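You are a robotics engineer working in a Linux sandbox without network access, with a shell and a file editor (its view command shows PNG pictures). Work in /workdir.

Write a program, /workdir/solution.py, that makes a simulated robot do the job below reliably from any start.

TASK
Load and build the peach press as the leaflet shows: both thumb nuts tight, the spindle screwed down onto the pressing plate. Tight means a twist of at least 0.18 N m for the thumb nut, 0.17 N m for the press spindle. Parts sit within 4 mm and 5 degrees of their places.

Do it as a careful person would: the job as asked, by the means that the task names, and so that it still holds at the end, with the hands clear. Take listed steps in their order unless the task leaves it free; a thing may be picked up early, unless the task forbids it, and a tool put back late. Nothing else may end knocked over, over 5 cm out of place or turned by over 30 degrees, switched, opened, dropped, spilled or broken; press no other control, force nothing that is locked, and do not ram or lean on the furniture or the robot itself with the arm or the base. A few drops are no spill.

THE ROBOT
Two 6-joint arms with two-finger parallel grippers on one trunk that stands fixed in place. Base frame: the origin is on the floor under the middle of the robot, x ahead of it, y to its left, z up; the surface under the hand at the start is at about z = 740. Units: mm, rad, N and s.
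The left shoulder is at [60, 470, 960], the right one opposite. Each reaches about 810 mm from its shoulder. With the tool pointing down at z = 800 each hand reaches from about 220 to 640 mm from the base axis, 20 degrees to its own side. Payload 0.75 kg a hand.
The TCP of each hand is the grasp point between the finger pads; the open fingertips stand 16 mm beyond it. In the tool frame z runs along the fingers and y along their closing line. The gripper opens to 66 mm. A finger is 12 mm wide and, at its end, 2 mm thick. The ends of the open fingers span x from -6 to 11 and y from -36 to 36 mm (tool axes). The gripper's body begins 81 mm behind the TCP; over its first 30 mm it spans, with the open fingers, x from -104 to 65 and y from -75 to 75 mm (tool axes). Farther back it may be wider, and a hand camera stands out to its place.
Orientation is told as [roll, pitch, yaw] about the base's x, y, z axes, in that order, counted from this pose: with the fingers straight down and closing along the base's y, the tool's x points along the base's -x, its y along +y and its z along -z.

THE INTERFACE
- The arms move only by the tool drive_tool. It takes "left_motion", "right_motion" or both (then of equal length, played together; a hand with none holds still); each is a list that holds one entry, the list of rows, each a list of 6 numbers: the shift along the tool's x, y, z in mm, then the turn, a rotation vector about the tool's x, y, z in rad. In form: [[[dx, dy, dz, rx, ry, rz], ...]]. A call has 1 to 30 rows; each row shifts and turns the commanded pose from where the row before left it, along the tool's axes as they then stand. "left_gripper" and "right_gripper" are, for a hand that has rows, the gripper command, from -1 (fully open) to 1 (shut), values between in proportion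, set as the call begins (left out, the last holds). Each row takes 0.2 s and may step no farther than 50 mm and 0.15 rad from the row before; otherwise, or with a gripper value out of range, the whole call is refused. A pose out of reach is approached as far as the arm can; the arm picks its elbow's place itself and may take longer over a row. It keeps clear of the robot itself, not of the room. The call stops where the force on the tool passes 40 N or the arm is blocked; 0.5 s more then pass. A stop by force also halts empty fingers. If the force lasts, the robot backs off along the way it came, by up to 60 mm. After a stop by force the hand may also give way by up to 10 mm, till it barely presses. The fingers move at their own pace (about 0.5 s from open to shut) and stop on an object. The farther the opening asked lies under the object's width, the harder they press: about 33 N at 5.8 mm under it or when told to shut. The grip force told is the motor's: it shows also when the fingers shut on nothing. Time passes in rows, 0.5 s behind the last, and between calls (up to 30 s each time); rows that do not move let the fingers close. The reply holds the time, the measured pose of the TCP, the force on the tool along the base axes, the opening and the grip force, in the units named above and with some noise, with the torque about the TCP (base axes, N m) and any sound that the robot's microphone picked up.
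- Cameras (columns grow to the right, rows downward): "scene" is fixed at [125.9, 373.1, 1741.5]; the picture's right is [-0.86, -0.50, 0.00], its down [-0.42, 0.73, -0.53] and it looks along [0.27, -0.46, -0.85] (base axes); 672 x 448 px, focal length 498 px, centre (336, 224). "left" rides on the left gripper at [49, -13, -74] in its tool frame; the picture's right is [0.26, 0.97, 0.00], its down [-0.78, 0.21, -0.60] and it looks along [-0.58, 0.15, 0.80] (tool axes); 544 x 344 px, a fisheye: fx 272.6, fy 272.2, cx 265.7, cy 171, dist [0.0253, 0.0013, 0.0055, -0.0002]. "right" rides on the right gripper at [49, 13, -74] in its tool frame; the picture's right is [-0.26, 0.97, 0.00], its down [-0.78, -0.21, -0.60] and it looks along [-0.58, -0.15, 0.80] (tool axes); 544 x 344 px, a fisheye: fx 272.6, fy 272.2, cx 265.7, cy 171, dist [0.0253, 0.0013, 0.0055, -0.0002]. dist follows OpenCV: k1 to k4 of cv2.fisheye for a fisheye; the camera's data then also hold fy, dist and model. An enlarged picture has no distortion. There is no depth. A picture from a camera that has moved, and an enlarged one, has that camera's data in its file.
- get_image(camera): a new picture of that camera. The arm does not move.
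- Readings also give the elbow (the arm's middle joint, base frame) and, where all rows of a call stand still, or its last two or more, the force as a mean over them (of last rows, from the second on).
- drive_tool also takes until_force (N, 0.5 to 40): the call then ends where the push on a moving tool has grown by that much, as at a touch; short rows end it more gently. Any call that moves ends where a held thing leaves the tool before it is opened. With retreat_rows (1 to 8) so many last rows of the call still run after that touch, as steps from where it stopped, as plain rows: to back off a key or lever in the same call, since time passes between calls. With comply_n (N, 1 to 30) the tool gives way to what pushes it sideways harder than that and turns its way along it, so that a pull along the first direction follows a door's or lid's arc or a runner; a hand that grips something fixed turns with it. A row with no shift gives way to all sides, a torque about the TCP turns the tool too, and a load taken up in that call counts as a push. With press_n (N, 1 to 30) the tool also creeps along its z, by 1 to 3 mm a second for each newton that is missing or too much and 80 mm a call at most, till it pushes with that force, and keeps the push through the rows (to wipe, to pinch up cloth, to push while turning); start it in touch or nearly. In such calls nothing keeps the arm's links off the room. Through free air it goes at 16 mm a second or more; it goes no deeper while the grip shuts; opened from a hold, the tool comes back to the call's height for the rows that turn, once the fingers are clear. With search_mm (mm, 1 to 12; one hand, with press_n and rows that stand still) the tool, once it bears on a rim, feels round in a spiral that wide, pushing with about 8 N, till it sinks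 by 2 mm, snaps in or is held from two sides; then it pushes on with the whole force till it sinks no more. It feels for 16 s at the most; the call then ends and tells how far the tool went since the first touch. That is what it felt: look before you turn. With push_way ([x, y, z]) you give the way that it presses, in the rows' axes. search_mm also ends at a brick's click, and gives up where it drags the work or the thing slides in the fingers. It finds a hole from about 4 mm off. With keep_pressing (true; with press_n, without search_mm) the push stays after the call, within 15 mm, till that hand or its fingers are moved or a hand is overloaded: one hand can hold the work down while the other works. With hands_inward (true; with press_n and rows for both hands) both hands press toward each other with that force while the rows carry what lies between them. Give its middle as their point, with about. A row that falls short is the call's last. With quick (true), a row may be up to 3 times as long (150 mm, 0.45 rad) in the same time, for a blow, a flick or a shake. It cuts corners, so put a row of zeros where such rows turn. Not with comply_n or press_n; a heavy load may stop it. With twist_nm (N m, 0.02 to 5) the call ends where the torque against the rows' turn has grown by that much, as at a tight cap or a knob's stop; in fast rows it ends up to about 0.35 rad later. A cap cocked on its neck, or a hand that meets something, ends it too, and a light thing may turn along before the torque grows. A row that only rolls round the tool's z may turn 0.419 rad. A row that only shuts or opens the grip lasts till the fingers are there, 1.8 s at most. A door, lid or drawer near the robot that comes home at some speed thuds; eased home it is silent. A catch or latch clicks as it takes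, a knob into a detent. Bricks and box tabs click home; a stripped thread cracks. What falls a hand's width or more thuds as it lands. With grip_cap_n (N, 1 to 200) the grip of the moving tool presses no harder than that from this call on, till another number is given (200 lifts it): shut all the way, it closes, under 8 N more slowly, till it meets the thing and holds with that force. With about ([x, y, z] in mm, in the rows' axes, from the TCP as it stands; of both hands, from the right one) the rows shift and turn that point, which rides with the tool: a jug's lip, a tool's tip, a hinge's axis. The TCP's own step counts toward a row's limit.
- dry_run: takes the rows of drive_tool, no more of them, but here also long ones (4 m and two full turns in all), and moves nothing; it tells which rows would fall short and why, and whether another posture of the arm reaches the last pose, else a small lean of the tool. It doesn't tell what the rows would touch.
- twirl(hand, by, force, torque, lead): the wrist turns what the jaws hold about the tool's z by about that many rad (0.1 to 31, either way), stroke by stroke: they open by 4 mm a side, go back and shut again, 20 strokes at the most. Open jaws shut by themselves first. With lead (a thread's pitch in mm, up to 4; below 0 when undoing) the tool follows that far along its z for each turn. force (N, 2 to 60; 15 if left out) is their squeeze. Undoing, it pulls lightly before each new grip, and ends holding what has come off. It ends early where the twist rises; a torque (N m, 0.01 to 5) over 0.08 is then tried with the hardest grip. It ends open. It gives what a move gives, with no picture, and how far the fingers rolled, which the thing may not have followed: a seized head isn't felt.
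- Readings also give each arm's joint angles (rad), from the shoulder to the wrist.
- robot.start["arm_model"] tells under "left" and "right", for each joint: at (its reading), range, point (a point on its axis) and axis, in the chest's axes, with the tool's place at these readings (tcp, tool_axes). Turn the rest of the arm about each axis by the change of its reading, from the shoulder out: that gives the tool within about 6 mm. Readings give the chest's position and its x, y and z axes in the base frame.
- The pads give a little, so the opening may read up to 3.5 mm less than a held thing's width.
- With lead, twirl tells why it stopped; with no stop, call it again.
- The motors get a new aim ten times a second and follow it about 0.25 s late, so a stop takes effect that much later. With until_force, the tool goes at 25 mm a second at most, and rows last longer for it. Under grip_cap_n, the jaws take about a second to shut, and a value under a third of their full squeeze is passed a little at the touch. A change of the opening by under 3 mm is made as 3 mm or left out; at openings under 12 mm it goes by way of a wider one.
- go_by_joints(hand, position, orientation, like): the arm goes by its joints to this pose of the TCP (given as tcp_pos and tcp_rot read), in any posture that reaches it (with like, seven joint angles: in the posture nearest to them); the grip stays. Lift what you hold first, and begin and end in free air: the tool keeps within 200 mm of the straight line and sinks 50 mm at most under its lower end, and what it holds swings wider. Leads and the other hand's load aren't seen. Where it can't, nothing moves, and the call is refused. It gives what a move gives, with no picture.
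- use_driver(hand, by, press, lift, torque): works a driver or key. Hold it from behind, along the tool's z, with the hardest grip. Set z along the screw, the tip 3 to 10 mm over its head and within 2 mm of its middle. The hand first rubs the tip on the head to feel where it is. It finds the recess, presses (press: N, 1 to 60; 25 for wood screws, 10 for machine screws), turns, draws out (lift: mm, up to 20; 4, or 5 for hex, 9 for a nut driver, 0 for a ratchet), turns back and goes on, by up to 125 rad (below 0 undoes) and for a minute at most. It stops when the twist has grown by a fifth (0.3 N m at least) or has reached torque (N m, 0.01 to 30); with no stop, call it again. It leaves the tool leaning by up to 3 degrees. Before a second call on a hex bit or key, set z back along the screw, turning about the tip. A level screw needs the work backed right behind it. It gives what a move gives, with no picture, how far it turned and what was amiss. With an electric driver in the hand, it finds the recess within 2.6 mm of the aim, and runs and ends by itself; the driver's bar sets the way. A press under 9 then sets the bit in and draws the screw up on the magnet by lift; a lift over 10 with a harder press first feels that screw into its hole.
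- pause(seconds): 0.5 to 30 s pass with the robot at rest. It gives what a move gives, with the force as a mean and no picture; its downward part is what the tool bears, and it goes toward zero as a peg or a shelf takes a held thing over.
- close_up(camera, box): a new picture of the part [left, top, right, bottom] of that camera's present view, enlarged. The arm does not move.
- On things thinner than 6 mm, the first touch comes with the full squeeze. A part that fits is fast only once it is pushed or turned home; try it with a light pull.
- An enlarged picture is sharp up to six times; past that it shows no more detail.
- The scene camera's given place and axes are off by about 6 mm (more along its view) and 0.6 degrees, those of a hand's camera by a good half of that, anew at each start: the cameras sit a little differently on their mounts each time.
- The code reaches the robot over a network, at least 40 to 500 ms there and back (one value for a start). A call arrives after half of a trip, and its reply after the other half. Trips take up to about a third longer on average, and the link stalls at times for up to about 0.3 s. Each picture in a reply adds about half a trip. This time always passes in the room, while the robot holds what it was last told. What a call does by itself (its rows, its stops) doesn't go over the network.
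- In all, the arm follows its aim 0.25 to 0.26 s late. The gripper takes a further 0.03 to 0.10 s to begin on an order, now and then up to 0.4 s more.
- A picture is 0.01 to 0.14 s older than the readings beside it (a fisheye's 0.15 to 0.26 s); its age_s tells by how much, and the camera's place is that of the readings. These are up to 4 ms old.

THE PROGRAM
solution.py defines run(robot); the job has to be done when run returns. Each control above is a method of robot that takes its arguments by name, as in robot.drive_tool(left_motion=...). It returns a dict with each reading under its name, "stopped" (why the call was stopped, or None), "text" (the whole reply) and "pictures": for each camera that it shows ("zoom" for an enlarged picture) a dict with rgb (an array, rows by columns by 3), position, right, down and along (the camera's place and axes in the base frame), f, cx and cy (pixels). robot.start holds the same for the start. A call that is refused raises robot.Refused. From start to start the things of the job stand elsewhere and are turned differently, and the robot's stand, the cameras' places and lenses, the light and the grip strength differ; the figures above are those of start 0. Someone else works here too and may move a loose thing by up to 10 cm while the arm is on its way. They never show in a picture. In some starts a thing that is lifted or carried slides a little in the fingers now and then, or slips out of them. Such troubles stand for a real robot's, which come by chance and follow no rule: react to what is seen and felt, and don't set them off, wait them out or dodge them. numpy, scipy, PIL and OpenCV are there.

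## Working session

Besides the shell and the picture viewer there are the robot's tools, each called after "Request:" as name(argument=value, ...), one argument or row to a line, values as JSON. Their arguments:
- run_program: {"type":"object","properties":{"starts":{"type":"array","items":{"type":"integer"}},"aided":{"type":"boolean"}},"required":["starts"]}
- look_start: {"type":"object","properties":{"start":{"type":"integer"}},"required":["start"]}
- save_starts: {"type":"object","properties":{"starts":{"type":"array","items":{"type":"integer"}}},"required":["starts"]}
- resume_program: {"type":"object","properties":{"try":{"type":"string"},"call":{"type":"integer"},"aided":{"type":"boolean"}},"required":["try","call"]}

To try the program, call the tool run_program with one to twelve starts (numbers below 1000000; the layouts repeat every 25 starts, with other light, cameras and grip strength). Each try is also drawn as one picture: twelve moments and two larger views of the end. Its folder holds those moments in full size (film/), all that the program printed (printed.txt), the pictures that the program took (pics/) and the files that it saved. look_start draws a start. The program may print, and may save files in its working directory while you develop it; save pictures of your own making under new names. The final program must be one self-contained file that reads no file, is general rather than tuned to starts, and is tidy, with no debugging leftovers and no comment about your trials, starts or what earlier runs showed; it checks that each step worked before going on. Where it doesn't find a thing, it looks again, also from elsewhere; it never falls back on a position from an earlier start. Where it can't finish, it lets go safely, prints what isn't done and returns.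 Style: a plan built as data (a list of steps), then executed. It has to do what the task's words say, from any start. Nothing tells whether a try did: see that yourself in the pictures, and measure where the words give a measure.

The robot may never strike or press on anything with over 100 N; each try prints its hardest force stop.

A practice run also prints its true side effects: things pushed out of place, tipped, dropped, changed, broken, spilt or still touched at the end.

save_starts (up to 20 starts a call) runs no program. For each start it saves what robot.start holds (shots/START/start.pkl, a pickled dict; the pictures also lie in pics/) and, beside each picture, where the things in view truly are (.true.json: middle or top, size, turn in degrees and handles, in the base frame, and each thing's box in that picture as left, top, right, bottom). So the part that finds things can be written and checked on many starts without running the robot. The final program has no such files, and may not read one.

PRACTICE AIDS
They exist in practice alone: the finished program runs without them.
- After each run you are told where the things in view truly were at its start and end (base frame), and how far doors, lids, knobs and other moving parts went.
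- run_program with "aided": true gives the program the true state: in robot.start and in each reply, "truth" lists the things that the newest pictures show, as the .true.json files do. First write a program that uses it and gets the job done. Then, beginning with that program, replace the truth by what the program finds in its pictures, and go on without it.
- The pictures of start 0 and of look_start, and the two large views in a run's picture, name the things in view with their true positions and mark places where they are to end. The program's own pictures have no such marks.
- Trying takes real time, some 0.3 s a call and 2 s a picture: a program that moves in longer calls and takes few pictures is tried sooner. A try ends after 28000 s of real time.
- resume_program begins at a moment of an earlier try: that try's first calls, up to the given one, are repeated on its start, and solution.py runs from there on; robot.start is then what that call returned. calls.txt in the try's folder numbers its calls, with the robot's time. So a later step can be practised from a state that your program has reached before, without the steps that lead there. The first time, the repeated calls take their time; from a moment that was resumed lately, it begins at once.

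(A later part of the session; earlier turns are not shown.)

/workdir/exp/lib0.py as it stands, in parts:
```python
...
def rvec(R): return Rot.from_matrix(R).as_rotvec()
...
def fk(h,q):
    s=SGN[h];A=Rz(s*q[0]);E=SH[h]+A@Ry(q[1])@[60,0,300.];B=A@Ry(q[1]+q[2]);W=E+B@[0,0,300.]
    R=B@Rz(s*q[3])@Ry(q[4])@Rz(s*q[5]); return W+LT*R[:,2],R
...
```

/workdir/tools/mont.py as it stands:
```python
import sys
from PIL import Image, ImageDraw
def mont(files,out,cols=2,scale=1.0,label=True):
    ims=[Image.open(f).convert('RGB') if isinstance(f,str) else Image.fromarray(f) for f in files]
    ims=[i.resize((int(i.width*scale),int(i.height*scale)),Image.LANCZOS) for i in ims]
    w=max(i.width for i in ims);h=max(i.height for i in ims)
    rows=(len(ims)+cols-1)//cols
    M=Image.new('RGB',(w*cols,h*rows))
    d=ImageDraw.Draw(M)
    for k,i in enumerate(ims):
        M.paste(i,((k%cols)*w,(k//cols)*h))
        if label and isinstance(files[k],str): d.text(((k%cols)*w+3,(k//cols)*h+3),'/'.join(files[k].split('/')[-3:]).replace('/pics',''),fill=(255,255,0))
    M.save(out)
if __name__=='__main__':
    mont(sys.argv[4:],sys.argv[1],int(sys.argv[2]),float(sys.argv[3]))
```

```bash
cd /workdir; head -14 runs/008_start5/printed.txt
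```

```text
go 2.3 [-2.6 -1.1  3.8] [-0.08 -0.58  0.19  0.03  0.68  0.14] [-8.3, -0.8, -0.4] [-0.07, 0.2, 0.01]
pause 3.4 [-2.  -1.   3.3] [-0.09 -0.43  0.05  0.03  0.67  0.13] [-8.5, -0.9, 0.9] [-0.09, 0.19, 0.0]
pause 4.7 [-1.7 -1.   3.4] [-0.09 -0.46  0.07  0.02  0.56  0.25] [-7.3, -1.0, 0.3] [-0.11, 0.19, 0.04]
pause 5.9 [-1.3 -1.1  3.5] [-0.11 -0.4  -0.05  0.02  0.62  0.23] [-6.8, -0.2, 0.3] [-0.09, 0.16, 0.02]
pause 7.1 [-1.1 -1.1  3.5] [-0.11 -0.36 -0.11  0.02  0.64  0.22] [-6.7, -1.7, 1.5] [-0.05, 0.16, 0.0]
pause 8.3 [-0.9 -1.1  3.5] [-0.16 -0.37 -0.1   0.13  0.57  0.14] [-5.9, -0.2, -0.6] [-0.07, 0.16, -0.02]
pause 12.0 [-0.4 -1.   3.4] [-0.16 -0.27 -0.25  0.13  0.62  0.14] [-4.8, -0.9, 2.1] [-0.07, 0.11, 0.0]
pause 15.7 [-0.1 -1.   3.2] [-0.17 -0.2  -0.32  0.13  0.62  0.13] [-4.1, -0.1, 1.4] [-0.08, 0.06, 0.04]
pause 19.4 [ 0.1 -1.1  3.1] [-0.19 -0.16 -0.36  0.13  0.63 -0.  ] [-4.0, -0.8, -0.1] [-0.03, 0.0, 0.0]
pause 23.1 [ 0.3 -1.2  3. ] [-0.2  -0.12 -0.41  0.13  0.63  0.1 ] [-4.1, -0.3, 0.3] [-0.04, -0.02, -0.01]
pause 26.8 [ 0.5 -1.3  2.8] [-0.22 -0.07 -0.44  0.13  0.62  0.08] [-3.4, 0.2, 1.0] [-0.04, -0.01, -0.05]
pause 30.4 [ 0.5 -1.4  2.6] [-0.23 -0.06 -0.42  0.13  0.59  0.07] [-1.7, 0.4, 1.4] [-0.01, -0.02, 0.0]
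pause 34.2 [ 0.4 -1.3  2.2] [-0.22 -0.05 -0.36  0.13  0.51  0.08] [-2.2, -0.1, 1.0] [-0.02, 0.0, 0.0]
zero 35.9 [ 0.4 -1.4  2.1] [-0.23 -0.05 -0.34  0.13  0.5   0.07] [-2.0, 0.7, -0.6] [-0.02, 0.06, -0.01]
```

```bash
cd /workdir && cat >> exp/lib0.py <<'EOF'
def jac(h,q):
    p,R=fk(h,q);J=[]
    for j in range(6):
        d=np.zeros(6);d[j]=1e-5;p2,R2=fk(h,q+d);J.append(np.r_[(p2-p)/1e-5,rvec(R2@R.T)/1e-5])
    return np.array(J).T
def tau(h,q,F,T):
    J=jac(h,q);return -(J[:3].T@np.array(F)/1000+J[3:].T@np.array(T))
EOF
python3 - <<'EOF'
exec(open('/workdir/tools/metro.py').read())
np.set_printoptions(precision=2,suppress=True,linewidth=200)
for f in ('runs/006_start0','runs/007_start5'):
    rec=pickle.load(open(f+'/rec.pkl','rb'))
    if '6' in f:
        for i,r in enumerate(rec[:50]):
            if i%2==0:print(r['tag'],np.degrees(r['qm']-r['qc']),tau('right',r['qm'],r['F'],r['T']))
    else:
        for r in rec:
            if r['tag'] in('up','down') or r['tag']=='cal' and np.random.rand()<.25 : print(r['h'],r['tag'],np.degrees(r['qm']-r['qc']),tau(r['h'],r['qm'],r['F'],r['T']))
    rr=[r for r in rec if r.get('h','right')=='right' and r['tag']!='cal'][:50 if '6' in f else 999]
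    D=np.degrees([r['qm']-r['qc'] for r in rr]);T=np.array([tau('right',r['qm'],r['F'],r['T']) for r in rr])
    for j in range(6):
        k=np.polyfit(D[:,j],T[:,j],1);print(j,k,'res',np.std(T[:,j]-np.polyval(k,D[:,j])).round(2),'sd',T[:,j].std().round(2))
EOF
```

```text
go [ 0.2   0.14  0.95 -0.05  0.24  0.27] [ 0.06 -0.48 -2.77 -0.04 -2.1  -0.04]
step [-0.04  0.33  0.26  0.03 -0.21 -0.12] [ 0.18  0.36 -1.03  0.12 -0.81  0.02]
step [-0.    0.53 -0.29 -0.11 -0.15 -0.04] [ 0.12  1.04  1.11 -0.01  0.5  -0.04]
pause [-0.07  0.46 -0.15 -0.12 -0.14 -0.23] [-0.06  1.27  1.33  0.07  0.41  0.05]
pause [-0.02  0.5   0.   -0.12 -0.21 -0.3 ] [0.48 0.98 0.6  0.24 0.02 0.02]
step [ 0.09  0.87  0.21  0.02  0.12 -0.19] [-0.39 -0.15 -1.07 -0.21 -0.86  0.01]
step [ 0.1   1.56  0.18 -0.01  0.32 -0.04] [-0.32  0.07  0.11 -0.13 -0.14 -0.01]
step [ 0.11  2.12  0.28 -0.12  0.47 -0.03] [ 0.31 -2.   -1.88  0.08 -0.63  0.01]
step [ 0.14  2.69  0.4  -0.03  0.47  0.05] [-0.12 -2.36 -1.56 -0.09 -0.19 -0.03]
step [ 0.03  2.41  0.55  0.12  0.25 -0.03] [-0.17 -1.21  0.33 -0.14  0.71 -0.02]
step [0.04 2.4  0.73 0.13 0.07 0.18] [ 0.01 -1.18  0.31  0.02  0.62 -0.02]
step [-0.01  2.51  0.81  0.33  0.21 -0.32] [ 0.15 -1.97 -0.73  0.09  0.15  0.03]
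step [-0.04  2.75  0.26  0.13  0.46 -0.26] [-0.13 -1.75 -0.27 -0.03  0.43 -0.01]
pause [-0.07  2.77  0.02  0.24  0.51 -0.29] [-0.43 -2.06 -1.23 -0.23 -0.06 -0.02]
pause [-0.1   2.64 -0.    0.24  0.38 -0.31] [-0.49 -1.07 -0.   -0.21  0.43  0.  ]
step [-0.14  2.22 -0.2  -0.01  0.26 -0.32] [ 0.5  -0.22  2.01  0.16  1.7   0.01]
step [-0.14  1.63  0.01 -0.15 -0.09  0.05] [-0.37  0.53  1.86 -0.13  1.36  0.03]
step [-0.35  0.93 -0.14  0.03 -0.11 -0.3 ] [ 0.42  0.42  0.27  0.22  0.18 -0.  ]
step [-0.05  0.36  0.21 -0.18 -0.1  -0.01] [-0.26  1.34  1.49 -0.09  0.48  0.02]
step [-0.17  0.1   0.51 -0.09 -0.43 -0.18] [-0.31  2.03  1.37 -0.08  0.1   0.02]
step [-0.08  0.72  0.14 -0.1   0.12 -0.1 ] [ 0.17 -1.13 -3.38  0.19 -1.93  0.04]
step [ 0.05  0.46 -0.35 -0.29  0.07  0.29] [-0.2   0.9   0.58 -0.08  0.13  0.01]
step [-0.12  0.35 -0.15 -0.16 -0.2   0.05] [0.02 1.12 1.02 0.04 0.19 0.02]
pause [-0.23  0.54  0.16  0.1  -0.37 -0.05] [-0.11  0.5  -0.12 -0.03 -0.26 -0.02]
pause [-0.24  0.61  0.23  0.1  -0.39 -0.06] [ 0.42  0.79 -0.04  0.18 -0.38  0.  ]
0 [-0.9  -0.09] res 0.24 sd 0.26
1 [-1.07  1.2 ] res 0.64 sd 1.21
2 [-1.58  0.16] res 1.18 sd 1.27
3 [-0.23 -0.  ] res 0.12 sd 0.13
4 [-0.   -0.01] res 0.75 sd 0.75
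5 [-0.04  0.  ] res 0.02 sd 0.02
left cal [-0.29  0.65 -0.26  0.39 -0.02 -0.5 ] [-0.32  0.1   2.74 -0.36  1.94 -0.05]
left cal [-0.15  0.9   0.32 -0.56 -0.04  0.62] [-0.2  -0.31  2.32  0.27  1.29 -0.08]
left cal [-0.09  1.13 -0.47  0.16  1.05  0.15] [ 0.67 -0.91  1.57 -0.2   0.73  0.06]
left cal [-0.03 -0.83  0.47 -0.09 -0.02 -0.22] [-0.33 -1.2  -2.92  0.06 -1.78 -0.05]
left cal [-0.1  -0.49  0.05 -0.25  0.6  -0.23] [-0.31 -0.45 -2.48  0.12 -2.21  0.02]
left cal [-0.47 -0.93  0.6   0.63  0.01 -0.67] [ 0.11 -0.39 -2.41  0.03 -1.53 -0.08]
right cal [ 0.3   0.08  0.54 -0.84 -0.14  0.12] [-0.4   1.68  2.02 -0.03  1.3   0.01]
right cal [ 0.14  1.61 -0.28 -0.52 -0.05  0.64] [ 0.05 -0.19  2.38  0.07  1.92 -0.01]
right cal [-0.09 -1.04  0.8  -0.4  -0.1  -0.04] [-0.11 -0.25 -1.81  0.33 -1.03 -0.03]
right cal [ 0.1  -0.64  1.16 -0.93 -0.15  0.4 ] [ 1.24 -0.88 -2.99 -0.38 -1.62 -0.03]
right cal [ 0.19  0.34  0.1   0.61 -0.42 -0.82] [ 0.42  0.01  1.54 -0.43  0.96  0.03]
right cal [ 0.01 -1.02  1.2   0.02 -0.6  -0.43] [-0.8  -0.06 -2.38  0.35 -1.45 -0.02]
right cal [ 0.22  1.    0.34 -0.88  0.01  0.72] [ 0.02 -0.04  1.98  0.26  1.11 -0.04]
right cal [-0.09 -0.62  0.89 -0.3  -0.31  0.45] [ 0.03 -0.55 -2.66 -0.15 -1.45 -0.06]
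right cal [ 0.25  1.42  0.21 -1.27  0.06  0.45] [-0.31 -0.62  1.92  0.02  1.23  0.05]
right up [ 0.18  1.91  0.24 -0.08 -0.13  0.54] [-0.06 -1.46 -1.01 -0.06  0.07 -0.02]
right down [ 0.14  0.38 -0.62 -0.1   0.42  0.52] [ 0.12  1.44  2.06 -0.01  0.75 -0.01]
right up [ 0.08  2.    0.11 -0.09 -0.09  0.44] [-0.68 -2.64 -1.85 -0.33 -0.   -0.02]
right down [ 0.14  0.36 -0.45 -0.22  0.29  0.56] [ 0.12  1.13  1.74 -0.    0.65 -0.01]
right up [ 0.16  1.91  0.15 -0.19  0.09  0.56] [-0.36 -2.12 -1.02 -0.23  0.38 -0.02]
right down [ 0.17  0.22 -0.93 -0.12  0.72  0.55] [0.16 1.31 1.7  0.02 0.53 0.  ]
right up [ 0.15  1.87 -0.3  -0.11  0.23  0.52] [ 0.07 -2.23 -1.61  0.01  0.01  0.03]
right down [ 0.19  0.17 -0.91 -0.13  0.64  0.47] [-0.    1.66  1.99 -0.05  0.59  0.  ]
right up [ 0.21  1.89 -0.12 -0.2   0.27  0.61] [-0.03 -2.24 -1.36 -0.07  0.16 -0.01]
right down [ 0.19  0.07 -0.94 -0.14  0.66  0.47] [-0.5   1.4   1.27 -0.27  0.17  0.01]
right up [ 0.18  1.81 -0.1  -0.15  0.2   0.56] [ 0.55 -1.57 -1.16  0.19  0.01  0.01]
right down [ 0.25  0.03 -1.12 -0.15  0.82  0.53] [-0.1   1.4   1.23 -0.05  0.15  0.02]
0 [-0.43  0.05] res 0.23 sd 0.24
1 [-0.96  0.22] res 0.72 sd 0.92
2 [-1.88 -0.86] res 1.18 sd 1.33
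3 [-0.15  0.01] res 0.12 sd 0.12
4 [ 0.24 -0.49] res 0.67 sd 0.68
5 [-0.04  0.02] res 0.02 sd 0.03
```

```bash
cd /workdir && ls -la && cat exp/lib0.py
```

```text
total 52
drwxr-xr-x 10 agent agent 4096 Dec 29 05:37 .
drwxr-xr-x 22 root  root  4096 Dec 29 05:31 ..
drwxr-xr-x  2 agent agent 4096 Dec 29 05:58 exp
drwxr-xr-x  2 agent agent 4096 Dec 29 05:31 pics
drwxr-xr-x 11 agent agent 4096 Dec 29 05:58 runs
drwxr-xr-x 22 agent agent 4096 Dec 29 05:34 shots
-rw-r--r--  1 agent agent 6632 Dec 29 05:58 solution.py
drwxr-xr-x  2 agent agent 4096 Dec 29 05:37 src
drwxr-xr-x  3 agent agent 4096 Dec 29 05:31 start0
drwxr-xr-x  2 agent agent 4096 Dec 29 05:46 tmp
drwxr-xr-x  2 agent agent 4096 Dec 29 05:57 tools
import numpy as np, pickle, time
from scipy.spatial.transform import Rotation as Rot
R0=np.diag([-1.,1,-1])
def rot(v): return Rot.from_rotvec(v).as_matrix()
def rvec(R): return Rot.from_matrix(R).as_rotvec()
def R_of(rpy): return Rot.from_euler('xyz',rpy).as_matrix()@R0
def rpy_of(R): return Rot.from_matrix(R@R0).as_euler('xyz')
def Rz(a): return rot([0,0,a])
def tool_R(az,tilt,spin=0.):
    # leans so that the fingers point towards azimuth az
    return Rz(az)@rot([0,-tilt,0])@R0@Rz(spin)
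SH={'left':np.array([60,470,960.]),'right':np.array([60,-470,960.])}
class Bot:
    def __init__(s,robot):
        s.r=robot; s.last=robot.start; s.log=[]
        s.cmd={h:s.pose(h) for h in SH}
    def pose(s,h): return np.array(s.last[h+'_tcp_pos'],float),R_of(s.last[h+'_tcp_rot'])
    def call(s,name,**k):
        t=time.time()
        r=getattr(s.r,name)(**k)
        if 'left_tcp_pos' in r: s.last=r
        s.dt=time.time()-t
        return r
    def rows(s,h,p,R,step=25,astep=0.1):
        p0,Ra=s.cmd[h]; w=rvec(Ra.T@R)
        n=int(max(1,np.ceil(np.linalg.norm(p-p0)/step),np.ceil(np.linalg.norm(w)/astep)))
        rows=[]
        for i in range(n):
            Ri=Ra@rot(w*i/n)
            rows.append([float(x) for x in (*(Ri.T@(p-p0)/n),*(w/n))])
        return rows
    def move(s,h,p,R=None,step=25,astep=0.1,grip=None,still=0,**k):
        p=np.array(p,float); R=s.cmd[h][1] if R is None else R
        rows=s.rows(h,p,R,step,astep)+[[0.]*6]*still
        for i in range(0,len(rows),30):
            a={h+'_motion':[rows[i:i+30]]}
            if grip is not None: a[h+'_gripper']=grip
            r=s.call('drive_tool',**a,**k)
            if r['stopped']:
                print('STOPPED',r['stopped']); s.cmd[h]=s.pose(h); return r
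        s.cmd[h]=(p,R)
        return r
    def joints(s,h,p,R,like=None):
        k={} if like is None else {'like':list(map(float,like))}
        r=s.call('go_by_joints',hand=h,position=[float(x) for x in p],orientation=[float(x) for x in rpy_of(R)],**k)
        s.cmd[h]=(np.array(p,float),R)
        return r
    def err(s,h):
        p,R=s.pose(h); c,Rc=s.cmd[h]
        return f"{h} t={s.last['t']} pos {p} dev {np.round(p-c,1)} rotdev {np.round(np.degrees(rvec(R@Rc.T)),2)} F {s.last[h+'_ft_force']} T {s.last[h+'_ft_torque']} open {s.last[h+'_opening']} gf {s.last[h+'_grasp_force']} dt {s.dt:.1f}"
    def snap(s,cam,tag,box=None):
        r=s.call('get_image',camera=cam) if box is None else s.call('close_up',camera=cam,box=[int(b) for b in box])
        pic=list(r['pictures'].values())[0]
        s.log.append(dict(tag=tag,cam=cam,box=box,pic=pic,read={k:v for k,v in s.last.items() if k not in('pictures','text','arm_model')},truth=r.get('truth')))
        return pic
    def save(s): pickle.dump(s.log,open('log.pkl','wb'))
SGN={'left':-1,'right':1}
QLO=np.array([-3.054,-1.815,0.035,-3.054,-1.8326,-3.054]);QHI=np.array([3.054,1.2217,3.106,3.054,2.199,3.054])
def Ry(a): return rot([0,a,0])
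LT=199.75
def fk(h,q):
    s=SGN[h];A=Rz(s*q[0]);E=SH[h]+A@Ry(q[1])@[60,0,300.];B=A@Ry(q[1]+q[2]);W=E+B@[0,0,300.]
    R=B@Rz(s*q[3])@Ry(q[4])@Rz(s*q[5]); return W+LT*R[:,2],R
def ik(h,p,R,flip=False):
    s=SGN[h];W=p-LT*R[:,2]-SH[h];a=np.arctan2(W[1],W[0]);r=np.hypot(W[0],W[1]);d=np.linalg.norm(W);L=np.hypot(60,300)
    c=(d*d-L*L-9e4)/(2*L*300)
    if abs(c)>1: return None
    e=np.arccos(c);u=np.arctan2(r,W[2])-np.arctan2(300*np.sin(e),L+300*np.cos(e));o=np.arctan2(60,300)
    q1=u-o;q2=e+o;M=(Rz(a)@Ry(q1+q2)).T@R
    q4=np.arccos(np.clip(M[2,2],-1,1));q3=np.arctan2(M[1,2],M[0,2]);q5=np.arctan2(M[2,1],-M[2,0])
    q=np.array([s*a,q1,q2,s*q3,q4,s*q5])
    return q if (q>=QLO).all() and (q<=QHI).all() else None
def q7(q): return [q[0],q[1],0.,q[2],q[3],q[4],q[5]]
def q6(q): return np.array([q[0],q[1],q[3],q[4],q[5],q[6]])
def cam_of(pic): return np.array(pic['position'],float),np.array([pic['right'],pic['down'],pic['along']],float).T
def project(pic,X,pose=None):
    c,C=cam_of(pic) if pose is None else pose
    Y=(np.asarray(X,float)-c)@C
    if pic.get('model')=='fisheye':
        r=np.hypot(Y[...,0],Y[...,1])+1e-9;t=np.arctan2(r,Y[...,2]);k=pic['dist']
        td=t*(1+k[0]*t**2+k[1]*t**4+k[2]*t**6+k[3]*t**8)
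        return np.stack([pic['cx']+pic['f']*td*Y[...,0]/r,pic['cy']+pic['fy']*td*Y[...,1]/r],-1)
    return np.stack([pic['cx']+pic['f']*Y[...,0]/Y[...,2],pic['cy']+pic['f']*Y[...,1]/Y[...,2]],-1)
def mount(start,h):
    p=np.array(start[h+'_tcp_pos']);R=R_of(start[h+'_tcp_rot']);c,C=cam_of(start['pictures'][h])
    return R.T@(c-p),R.T@C
def zoom_on(b,h,X,rad,tag):
    pic=b.r.start['pictures'][h]
    if h=='scene': pose=cam_of(pic)
    else:
        m,M=mount(b.r.start,h);p,R=b.pose(h);pose=(p+R@m,R@M)
    uv=project(pic,X,pose);w=pic['f']*rad/np.linalg.norm(pose[0]-X);H,W=pic['rgb'].shape[:2]
    box=[max(0,uv[0]-w),max(0,uv[1]-w),min(W,uv[0]+w),min(H,uv[1]+w)]
    if box[2]-box[0]<8 or box[3]-box[1]<8: print('out of view',tag);return None
    return b.snap(h,tag,box)
def look_pose(b,h,X,dist,R,up=0.28):
    m,M=mount(b.r.start,h);d=R@M@np.array([0,-np.sin(up),np.cos(up)])
    return np.array(X)-d*dist-R@m
def jmove(b,h,q1,step=25,astep=0.1,still=0,grip=None,**k):
    q0=ik(h,*b.cmd[h]);pa,Ra=b.cmd[h];pb,Rb=fk(h,q1)
    n=int(max(1,np.ceil(np.linalg.norm(pb-pa)/step*1.2),np.ceil(np.abs(q1-q0).sum()/astep/1.5),np.ceil(np.linalg.norm(rvec(Ra.T@Rb))/astep*1.2)));rows=[]
    while True:
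        F=[fk(h,q0+(q1-q0)*i/n) for i in range(n+1)]
        if all(np.linalg.norm(u[0]-v[0])<step*1.1 and np.linalg.norm(rvec(u[1].T@v[1]))<astep*1.1 for u,v in zip(F,F[1:])):break
        n+=1+n//8
    for i in range(1,n+1):
        p,R=fk(h,q0+(q1-q0)*i/n);rows.append([float(x) for x in(*(Ra.T@(p-pa)),*rvec(Ra.T@R))]);pa,Ra=p,R
    rows+=[[0.]*6]*still
    for i in range(0,len(rows),30):
        a={h+'_motion':[rows[i:i+30]]}
        if grip is not None:a[h+'_gripper']=grip
        r=b.call('drive_tool',**a,**k)
        if r['stopped'] or any('reach' in x for x in r): print('STOP',r['stopped'],[x for x in r if 'reach' in x])
    b.cmd[h]=(pb,Rb);return r
def jac(h,q):
    p,R=fk(h,q);J=[]
    for j in range(6):
        d=np.zeros(6);d[j]=1e-5;p2,R2=fk(h,q+d);J.append(np.r_[(p2-p)/1e-5,rvec(R2@R.T)/1e-5])
    return np.array(J).T
def tau(h,q,F,T):
    J=jac(h,q);return -(J[:3].T@np.array(F)/1000+J[3:].T@np.array(T))
```

```bash
cd /workdir && cat tools/metro.py && cat tools/cal1.py && cat tools/cal2.py
```

```text
import sys,cv2
exec(open('/workdir/exp/lib0.py').read())
from scipy.optimize import least_squares
from scipy.ndimage import map_coordinates
sys.path.insert(0,'/workdir/tools')
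from mont import mont
def circ(r,z,x=0,n=48):
    a=np.linspace(0,2*np.pi,n,endpoint=False)
    return np.c_[x+r*np.cos(a),r*np.sin(a),np.full(n,z)],np.c_[-np.sin(a),np.cos(a),0*a]
def seg(a,b,n=14):
    a=np.array(a,float);b=np.array(b,float);t=((np.arange(n)+.5)/n)[:,None]
    return a+t*(b-a),np.tile((b-a)/np.linalg.norm(b-a),(n,1))
def sil(r0,z0,r1,z1,x,c,n=8):
    d=c[:2]-[x,0];D=np.hypot(*d);k=(r1-r0)/(z1-z0);q=np.clip((r0+k*(c[2]-z0))/D,-.999,.999);a0=np.arctan2(d[1],d[0]);o=[]
    for s in(1,-1):
        a=a0+s*np.arccos(q);o.append(seg([x+r0*np.cos(a),r0*np.sin(a),z0],[x+r1*np.cos(a),r1*np.sin(a),z1],n))
    return o
def hit_lathe(P,c,x,prof,eps=0.6):
    D=c-P;L=np.linalg.norm(D,axis=1);D=D/L[:,None];O=P-[x,0,0];H=np.zeros(len(P),bool)
    with np.errstate(all='ignore'):
      for (r0,z0),(r1,z1) in zip(prof[:-1],prof[1:]):
        if abs(z1-z0)<1e-6:
            t=(z0-O[:,2])/D[:,2];r=np.hypot(O[:,0]+t*D[:,0],O[:,1]+t*D[:,1]);H|=(t>eps)&(r>min(r0,r1))&(r<max(r0,r1))
        else:
            k=(r1-r0)/(z1-z0);e=r0+k*(O[:,2]-z0);f=k*D[:,2]
            A=D[:,0]**2+D[:,1]**2-f*f;B=O[:,0]*D[:,0]+O[:,1]*D[:,1]-e*f;C=O[:,0]**2+O[:,1]**2-e*e;S=np.sqrt(B*B-A*C)
            for s in(1,-1):
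                t=(-B+s*S)/A;z=O[:,2]+t*D[:,2];H|=(t>eps)&(z>min(z0,z1))&(z<max(z0,z1))
    return H
def hit_box(P,c,lo,hi):
    D=c-P;lo=np.array(lo)+.1;hi=np.array(hi)-.1
    with np.errstate(all='ignore'):
        a=(lo-P)/D;b=(hi-P)/D
    t0=np.minimum(a,b).max(1);t1=np.maximum(a,b).min(1);return (t1>np.maximum(t0,0))
def box_edges(a,b,z0,z1):
    E=[];C=[(a,b),(-a,b),(-a,-b),(a,-b)]
    for i in range(4):
        p,q=C[i],C[(i+1)%4]
        for z in(z0,z1):E.append(seg([*p,z],[*q,z],20))
        E.append(seg([*p,z0],[*p,z1],3))
    return E
def lathe_edges(prof,x,c,n=48):
    E=[circ(r,z,x,n) for r,z in prof if r>0]
    for (r0,z0),(r1,z1) in zip(prof[:-1],prof[1:]):
        if z1-z0>4: E+=sil(r0,z0,r1,z1,x,c)
    return E
def cat(E): return np.vstack([e[0] for e in E]),np.vstack([e[1] for e in E])
def search(img,uv,nrm,rng):
    s=np.arange(-rng-2,rng+2.01,.5);Q=uv[:,None]+s[None,:,None]*nrm[:,None];tg=nrm[:,::-1]*[1,-1]
    V=sum(cv2.remap(img,(Q+k*tg[:,None])[...,0].astype('f4'),(Q+k*tg[:,None])[...,1].astype('f4'),cv2.INTER_LINEAR,borderMode=cv2.BORDER_REPLICATE) for k in(-1.5,0,1.5))/3
    G=np.linalg.norm(V[:,4:]-V[:,:-4],axis=2);s=s[2:-2]
    pk=(G[:,1:-1]>G[:,:-2])&(G[:,1:-1]>=G[:,2:]);sc=np.where(pk,np.minimum(G[:,1:-1],.35)*np.exp(-.5*(s[1:-1]/(rng*.7))**2),0)
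    j=sc.argmax(1)+1;i=np.arange(len(j));a,b,c=G[i,j-1],G[i,j],G[i,j+1]
    return s[j]+.25*(a-c)/np.minimum(a-2*b+c,-1e-6),np.where(sc.max(1)>0,b,0)
def prep(pic): return cv2.GaussianBlur(np.log(pic['rgb'].astype('f4')+25),(0,0),.8)
def pose_in(pic,p,R):
    c,C=cam_of(pic);return R.T@(c-p),R.T@C
def upd(pose,d):
    c,C=pose;Q=rot(d[3:]);return Q@c+d[:3],Q@C
def coarse(pic,model,g,pose,rng=70):
    img=cv2.GaussianBlur(prep(pic),(0,0),1.5);gx=cv2.Sobel(img,-1,1,0)/8;gy=cv2.Sobel(img,-1,0,1)/8
    A=[np.minimum(np.linalg.norm(gx*np.cos(a)+gy*np.sin(a),axis=2),.04) for a in np.arange(8)*np.pi/8]
    A=[np.pad(cv2.dilate(a,np.ones((3,3))),rng+1) for a in A];best=None
    for sc in(.94,.97,1,1.03,1.06):
      for yaw in(-.05,0,.05):
        ps=upd((pose[0]*sc,pose[1]),np.array([0,0,0,0,0,yaw]))
        P,T,vis=model(g,ps[0]);uv=project(pic,P[vis],ps);t=project(pic,P[vis]+.1*T[vis],ps)-uv;k=np.round(np.arctan2(t[:,0],-t[:,1])/np.pi*8).astype(int)%8
        S=np.zeros((2*rng+1,)*2,'f4');H,W=img.shape[:2]
        for (u,v),kk in zip(np.round(uv).astype(int),k):
            if 0<=u<W and 0<=v<H:S+=A[kk][v+1:v+2*rng+2,u+1:u+2*rng+2]
        j=np.unravel_index(S.argmax(),S.shape)
        if best is None or S.max()>best[0]:best=(S.max(),P[vis],uv+[j[1]-rng,j[0]-rng],ps)
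    _,P,uv,ps=best
    r=least_squares(lambda d:np.r_[(project(pic,P,upd(ps,d))-uv).ravel()/10,d[3:]*30],np.zeros(6));return upd(ps,r.x)
def fit(pics,poses,model,g,free,rngs=(8,6,4,3,2,2),wrot=5.,axisym=False):
    imgs=[prep(p) for p in pics];g=dict(g)
    for it,rng in enumerate(rngs):
        M=[]
        for pic,img,ps in zip(pics,imgs,poses):
            P,T,vis=model(g,ps[0]);uv=project(pic,P,ps);t=project(pic,P+.1*T,ps)-uv;n=t[:,::-1]*[-1,1];n/=np.linalg.norm(n,axis=1)[:,None]+1e-9
            H,W=img.shape[:2];vis&=(uv[:,0]>3)&(uv[:,0]<W-4)&(uv[:,1]>3)&(uv[:,1]<H-4)
            d,st=search(img,uv,n,rng);vis&=st>.05;M.append((vis,(uv+d[:,None]*n)[vis],n[vis],np.sqrt(np.minimum(st[vis],.3)/.3)))
        fr=free if it>0 else []
        def res(x):
            gg=dict(g);gg.update({k:g[k]+v for k,v in zip(fr,x)});o=[x[:len(fr)]*.3]
            for i,(pic,ps,(vis,uv,n,w)) in enumerate(zip(pics,poses,M)):
                d=x[len(fr)+6*i:][:6];q=upd(ps,d);P=model(gg,q[0],False)[0][vis];o+=[w*((project(pic,P,q)-uv)*n).sum(1),d[3:]*wrot]
            return np.concatenate(o)
        r=least_squares(res,np.zeros(len(fr)+6*len(pics)),loss='cauchy',f_scale=max(.5,rng/4),max_nfev=8,x_scale=np.r_[np.ones(len(fr)),np.tile([1,1,1,.01,.01,.01],len(pics))])
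        g.update({k:g[k]+v for k,v in zip(fr,r.x)});poses=[upd(ps,r.x[len(fr)+6*i:][:6]) for i,ps in enumerate(poses)]
    print('median res',np.median(np.abs(r.fun)).round(2),{k:round(float(g[k]),2) for k in free})
    return g,poses
def draw(pic,model,g,ps,s=1):
    im=cv2.resize(pic['rgb'],None,fx=s,fy=s,interpolation=cv2.INTER_CUBIC);P,T,vis=model(g,ps[0])
    for u,v in project(pic,P[vis],ps): cv2.circle(im,(int(((u+.5)*s-.5)*16),int(((v+.5)*s-.5)*16)),14,(255,0,255),-1,cv2.LINE_AA,4)
    return im
def base_model(g,c,want=True):
    prof=[(g['rp'],g['h']),(g['rp'],g['zs']),(g['rs'],g['zs']),(g['rs'],g['zt']-g['ch']),(g['rs']-g['ch'],g['zt']),(0,g['zt'])]
    E=box_edges(100,g['w'],0,g['h'])+[circ(g['rr'],g['h'])]
    for x in(g['xp'],-g['xp']):E+=lathe_edges(prof,x,c,16)
    P,T=cat(E);P2,T2=circ(g['rr2'],g['h']-g['dr'])
    vis=None
    if want:
        vis=np.r_[~hit_box(P,c,[-100,-g['w'],0],[100,g['w'],g['h']]),~hit_lathe(P2,c,0,[(g['rr'],g['h']),(300,g['h'])])]
    P=np.vstack([P,P2]);T=np.vstack([T,T2])
    if want:
        for x in(g['xp'],-g['xp']):vis&=~hit_lathe(P,c,x,prof)
    return P,T,vis
def report(l,ps,p,R):
    c,C=cam_of(l['pic']);ct=p+R@ps[0];Ct=R@ps[1];E=Ct@C.T
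    if l['cam']=='scene': print('scene',np.round(ct-c,1),np.round(np.degrees(rvec(E)),2));return
    h=l['cam'];tp=np.array(l['read'][h+'_tcp_pos']);Rt=R_of(l['read'][h+'_tcp_rot'])
    print(h,'dTCP',np.round(ct+E@(tp-c)-tp,1),'drot base',np.round(np.degrees(rvec(E)),2),'tool',np.round(np.degrees(Rt.T@rvec(E)),2),'q',np.round(q6(l['read'][h+'_joint angles']),2),'m',np.round(Rt.T@(c-tp),1))
def lathe_model(fn,extra=None):
    def model(g,c,want=True):
        prof=fn(g);n0=fn(model.g0)
        E=[circ(r,z) for (r,z),(r0,_) in zip(prof,n0) if r0>0]
        for i in range(len(prof)-1):
            if n0[i+1][1]-n0[i][1]>4: E+=sil(*prof[i],*prof[i+1],0,c)
        if extra:E+=[circ(r,z) for r,z in extra(g)]
        P,T=cat(E);return P,T,(~hit_lathe(P,c,0,prof,.3) if want else None)
    return model
def corrected(l,dr,dt=(0,0,0)):
    h=l['cam'];c,C=cam_of(l['pic']);tp=np.array(l['read'][h+'_tcp_pos']);E=rot(np.radians(dr))
    return tp+dt+E@(c-tp),E@C
exec(open('/workdir/tools/metro.py').read())
d=sys.argv[1]
L=pickle.load(open(d+'/log.pkl','rb'));T=[t for t in pickle.load(open(d+'/truth.pkl','rb')) if t['name']=='press base'][0]
g=dict(w=65,h=17.3,rr=48.7,rr2=48.7,dr=5,xp=78,rp=7.85,zs=115,rs=3.9,zt=142.8,ch=1)
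p=np.array([*T['centre'][:2],740.]);R=Rz(np.radians(T['yaw']))
out=[];corr={};ims=[]
import io,contextlib
for l in L:
    if l['tag']!='press base':continue
    h=l['cam'];best=None
    for dr in ([corr[h]] if h in corr else [[a,b,0] for a in(-3,0,3) for b in(-3,0,3)] if h!='scene' else [None]):
        c,C=cam_of(l['pic']) if h=='scene' else corrected(l,dr)
        ps=coarse(l['pic'],base_model,g,(R.T@(c-p),R.T@C),60)
        with contextlib.redirect_stdout(io.StringIO()): _,(ps,)=fit([l['pic']],[ps],base_model,g,[],rngs=(10,6,4,3,2,2),wrot=1)
        P,Tg,vis=base_model(g,ps[0]);uv=project(l['pic'],P[vis],ps);t=project(l['pic'],P[vis]+.1*Tg[vis],ps)-uv;n=t[:,::-1]*[-1,1];n/=np.linalg.norm(n,axis=1)[:,None]
        dd,st=search(prep(l['pic']),uv,n,3);sc=np.mean((np.abs(dd)<.8)&(st>.05))
        if best is None or sc>best[0]:best=(sc,ps)
        if sc>.6:break
    sc,ps=best;ct=p+R@ps[0];Ct=R@ps[1]
    if sc>.5 and h!='scene':corr[h]=np.degrees(rvec(Ct@cam_of(l['pic'])[1].T))
    out.append(dict(h=h,sc=sc,true=(ct,Ct),given=cam_of(l['pic']),read=l['read'],dq=l.get('dq')))
pickle.dump(out,open(d+'/cal.pkl','wb'));print([round(o['sc'],2) for o in out])
exec(open('/workdir/tools/metro.py').read())
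np.set_printoptions(precision=2,suppress=True,linewidth=200)
def grav(h,q):
    p,R=fk(h,q);W=p-LT*R[:,2]-SH[h];a=SGN[h]*q[0];u=np.array([np.cos(a),np.sin(a),0]);E=(Ry(q[1])@[60,0,300.])[0];t=R[:,2]@u
    return E/300,(W@u-E)/300,t
for d in sys.argv[1:]:
  out=pickle.load(open(d+'/cal.pkl','rb'))
  for h in SH:
    O=[o for o in out if o['h']==h and o['sc']>.55]
    m0=np.array([48.7,13.2*SGN[h],-74.5]);M0=np.array([[-.256*SGN[h],.9667,0],[-.776,-.2055*SGN[h],-.596],[-.5765,-.1527*SGN[h],.8027]]).T;u,_,v=np.linalg.svd(M0);M0=u@v
    Q=[];
    for o in O:
        c,C=o['given'];u,_,v=np.linalg.svd(C);R=u@v@M0.T;Q.append(ik(h,c-R@m0,R))
    O=[o for o,q in zip(O,Q) if q is not None];Q=[q for q in Q if q is not None]
    def res(x,mode):
        r=[]
        for o,q in zip(O,Q):
            e,f,t=grav(h,q);dq=np.radians(x[:6])
            if mode>=1:dq=dq+np.radians([0,x[15]*(e+.5*f),x[16]*(f+.3*t),0,x[17]*t,0])
            if mode>=2:dq=dq+np.radians(x[18:24])*np.sign(o['dq'])
            p,R=fk(h,q+dq);c=p+R@(m0+x[6:9]);C=R@rot(np.radians(x[9:12]))@M0
            if mode>=3:G=rot(np.radians(x[24:27]));c=p+G@(c-p);C=G@C
            ct,Ct=o['true'];r.append(np.r_[(c-ct-[x[12],x[13],0]),np.degrees(rvec(C@Ct.T)-[0,0,np.radians(x[14])])*5])
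        return np.r_[np.concatenate(r),x*.02,x[12:15]*1.]
    for mode in range(4):
        s=least_squares(res,np.zeros(27),args=(mode,),loss='soft_l1');r=s.fun[:6*len(O)].reshape(-1,6)
        print(d[-7:],h,mode,'rms',np.sqrt((r**2).mean(0))/[1,1,1,5,5,5],'dq',s.x[:6],'mount',s.x[6:12],'\n      base',s.x[12:15],'grav',s.x[15:18],'lash',s.x[18:24],s.x[24:])
```

```bash
cd /workdir && ls shots/0 shots/0/pics start0/pics runs runs/* | head -120; cat shots/0/pics/*scene*.true.json | head -150
```

```text
runs:
002_start0
003_start0
004_start0
005_start0
006_start0
007_start13
007_start2
007_start5
008_start5

runs/002_start0:
calls.txt
film
film.png
pics
printed.txt
solution.py

runs/003_start0:
calls.txt
film
film.png
pics
printed.txt
solution.py

runs/004_start0:
calls.txt
film
film.png
log.pkl
pics
printed.txt
solution.py

runs/005_start0:
calls.txt
film
film.png
log.pkl
pics
printed.txt
solution.py

runs/006_start0:
calls.txt
film
film.png
log.pkl
pics
printed.txt
rec.pkl
solution.py

runs/007_start13:
calls.txt
film
film.png
pics
printed.txt
solution.py
truth.pkl

runs/007_start2:
calls.txt
film
film.png
pics
printed.txt
solution.py
truth.pkl

runs/007_start5:
cal.pkl
calls.txt
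film
film.png
log.pkl
pics
printed.txt
rec.pkl
solution.py
truth.pkl

runs/008_start5:
calls.txt
film
film.png
pics
printed.txt
solution.py

shots/0:
pics
start.pkl

shots/0/pics:
000_left.json
000_left.png
000_left.true.json
000_right.json
000_right.png
000_right.true.json
000_scene.json
000_scene.png
000_scene.true.json

start0/pics:
000_left.json
000_left.png
000_right.json
000_right.png
000_scene.json
000_scene.png
{"time_s": 0.0, "things": [{"name": "press base", "centre": [418.0, -176.0, 811.0], "size": [200.0, 130.0, 143.0], "yaw": 6.0, "tilt": 0, "foot_top_z": [740.0, 883.0], "box": [294, 194, 395, 265]}, {"name": "juice pan", "centre": [427.0, 89.0, 753.0], "size": [112.0, 112.0, 27.0], "yaw": -103.0, "tilt": 0, "foot_top_z": [740.0, 767.0], "box": [251, 289, 299, 340]}, {"name": "drain plate", "centre": [681.0, 151.0, 764.0], "size": [56.0, 56.0, 8.0], "yaw": -122.0, "tilt": 0, "foot_top_z": [760.0, 768.0], "box": [151, 269, 178, 294]}, {"name": "press sleeve", "centre": [486.0, 281.0, 773.0], "size": [65.0, 65.0, 66.0], "yaw": 105.0, "tilt": 0, "foot_top_z": [740.0, 806.0], "box": [175, 357, 217, 401]}, {"name": "peach ring", "centre": [375.0, -426.0, 752.0], "size": [52.0, 52.0, 16.0], "yaw": -87.0, "tilt": 0, "foot_top_z": [744.0, 760.0], "box": [398, 151, 419, 170]}, {"name": "divider plate", "centre": [725.0, 224.0, 762.0], "size": [56.0, 56.0, 5.0], "yaw": -122.0, "tilt": 0, "foot_top_z": [760.0, 765.0], "box": [112, 287, 139, 312]}, {"name": "peach ring", "centre": [379.0, -502.0, 752.0], "size": [52.0, 52.0, 16.0], "yaw": -87.0, "tilt": 0, "foot_top_z": [744.0, 760.0], "box": [409, 131, 429, 149]}, {"name": "pressing plate", "centre": [636.0, 79.0, 779.0], "size": [56.0, 56.0, 38.0], "yaw": -122.0, "tilt": 0, "foot_top_z": [760.0, 798.0], "box": [189, 253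, 215, 277]}, {"name": "cross bar", "centre": [523.0, -391.0, 752.0], "size": [188.0, 30.0, 16.0], "yaw": 16.0, "tilt": 2, "foot_top_z": [740.0, 764.0], "box": [314, 133, 388, 161]}, {"name": "thumb nut", "centre": [508.0, -296.0, 748.0], "size": [30.0, 30.0, 17.0], "yaw": 1.0, "tilt": 0, "foot_top_z": [740.0, 757.0], "box": [331, 169, 343, 181]}, {"name": "press spindle", "centre": [729.0, -533.0, 756.0], "size": [50.0, 50.0, 78.0], "yaw": 26.0, "tilt": 71, "foot_top_z": [712.0, 801.0], "box": [303, 68, 326, 96]}, {"name": "fruit dish", "centre": [377.0, -464.0, 744.0], "size": [160.0, 90.0, 8.0], "yaw": -87.0, "tilt": 0, "foot_top_z": [740.0, 748.0], "box": [387, 126, 439, 179]}, {"name": "spindle rest", "centre": [593.0, -490.0, 760.0], "size": [260.0, 50.0, 40.0], "yaw": -95.0, "tilt": 0, "foot_top_z": [740.0, 780.0], "box": [310, 75, 380, 150]}, {"name": "plate board", "centre": [681.0, 151.0, 750.0], "size": [250.0, 80.0, 20.0], "yaw": -122.0, "tilt": 0, "foot_top_z": [740.0, 760.0], "box": [105, 247, 227, 327]}]}
```

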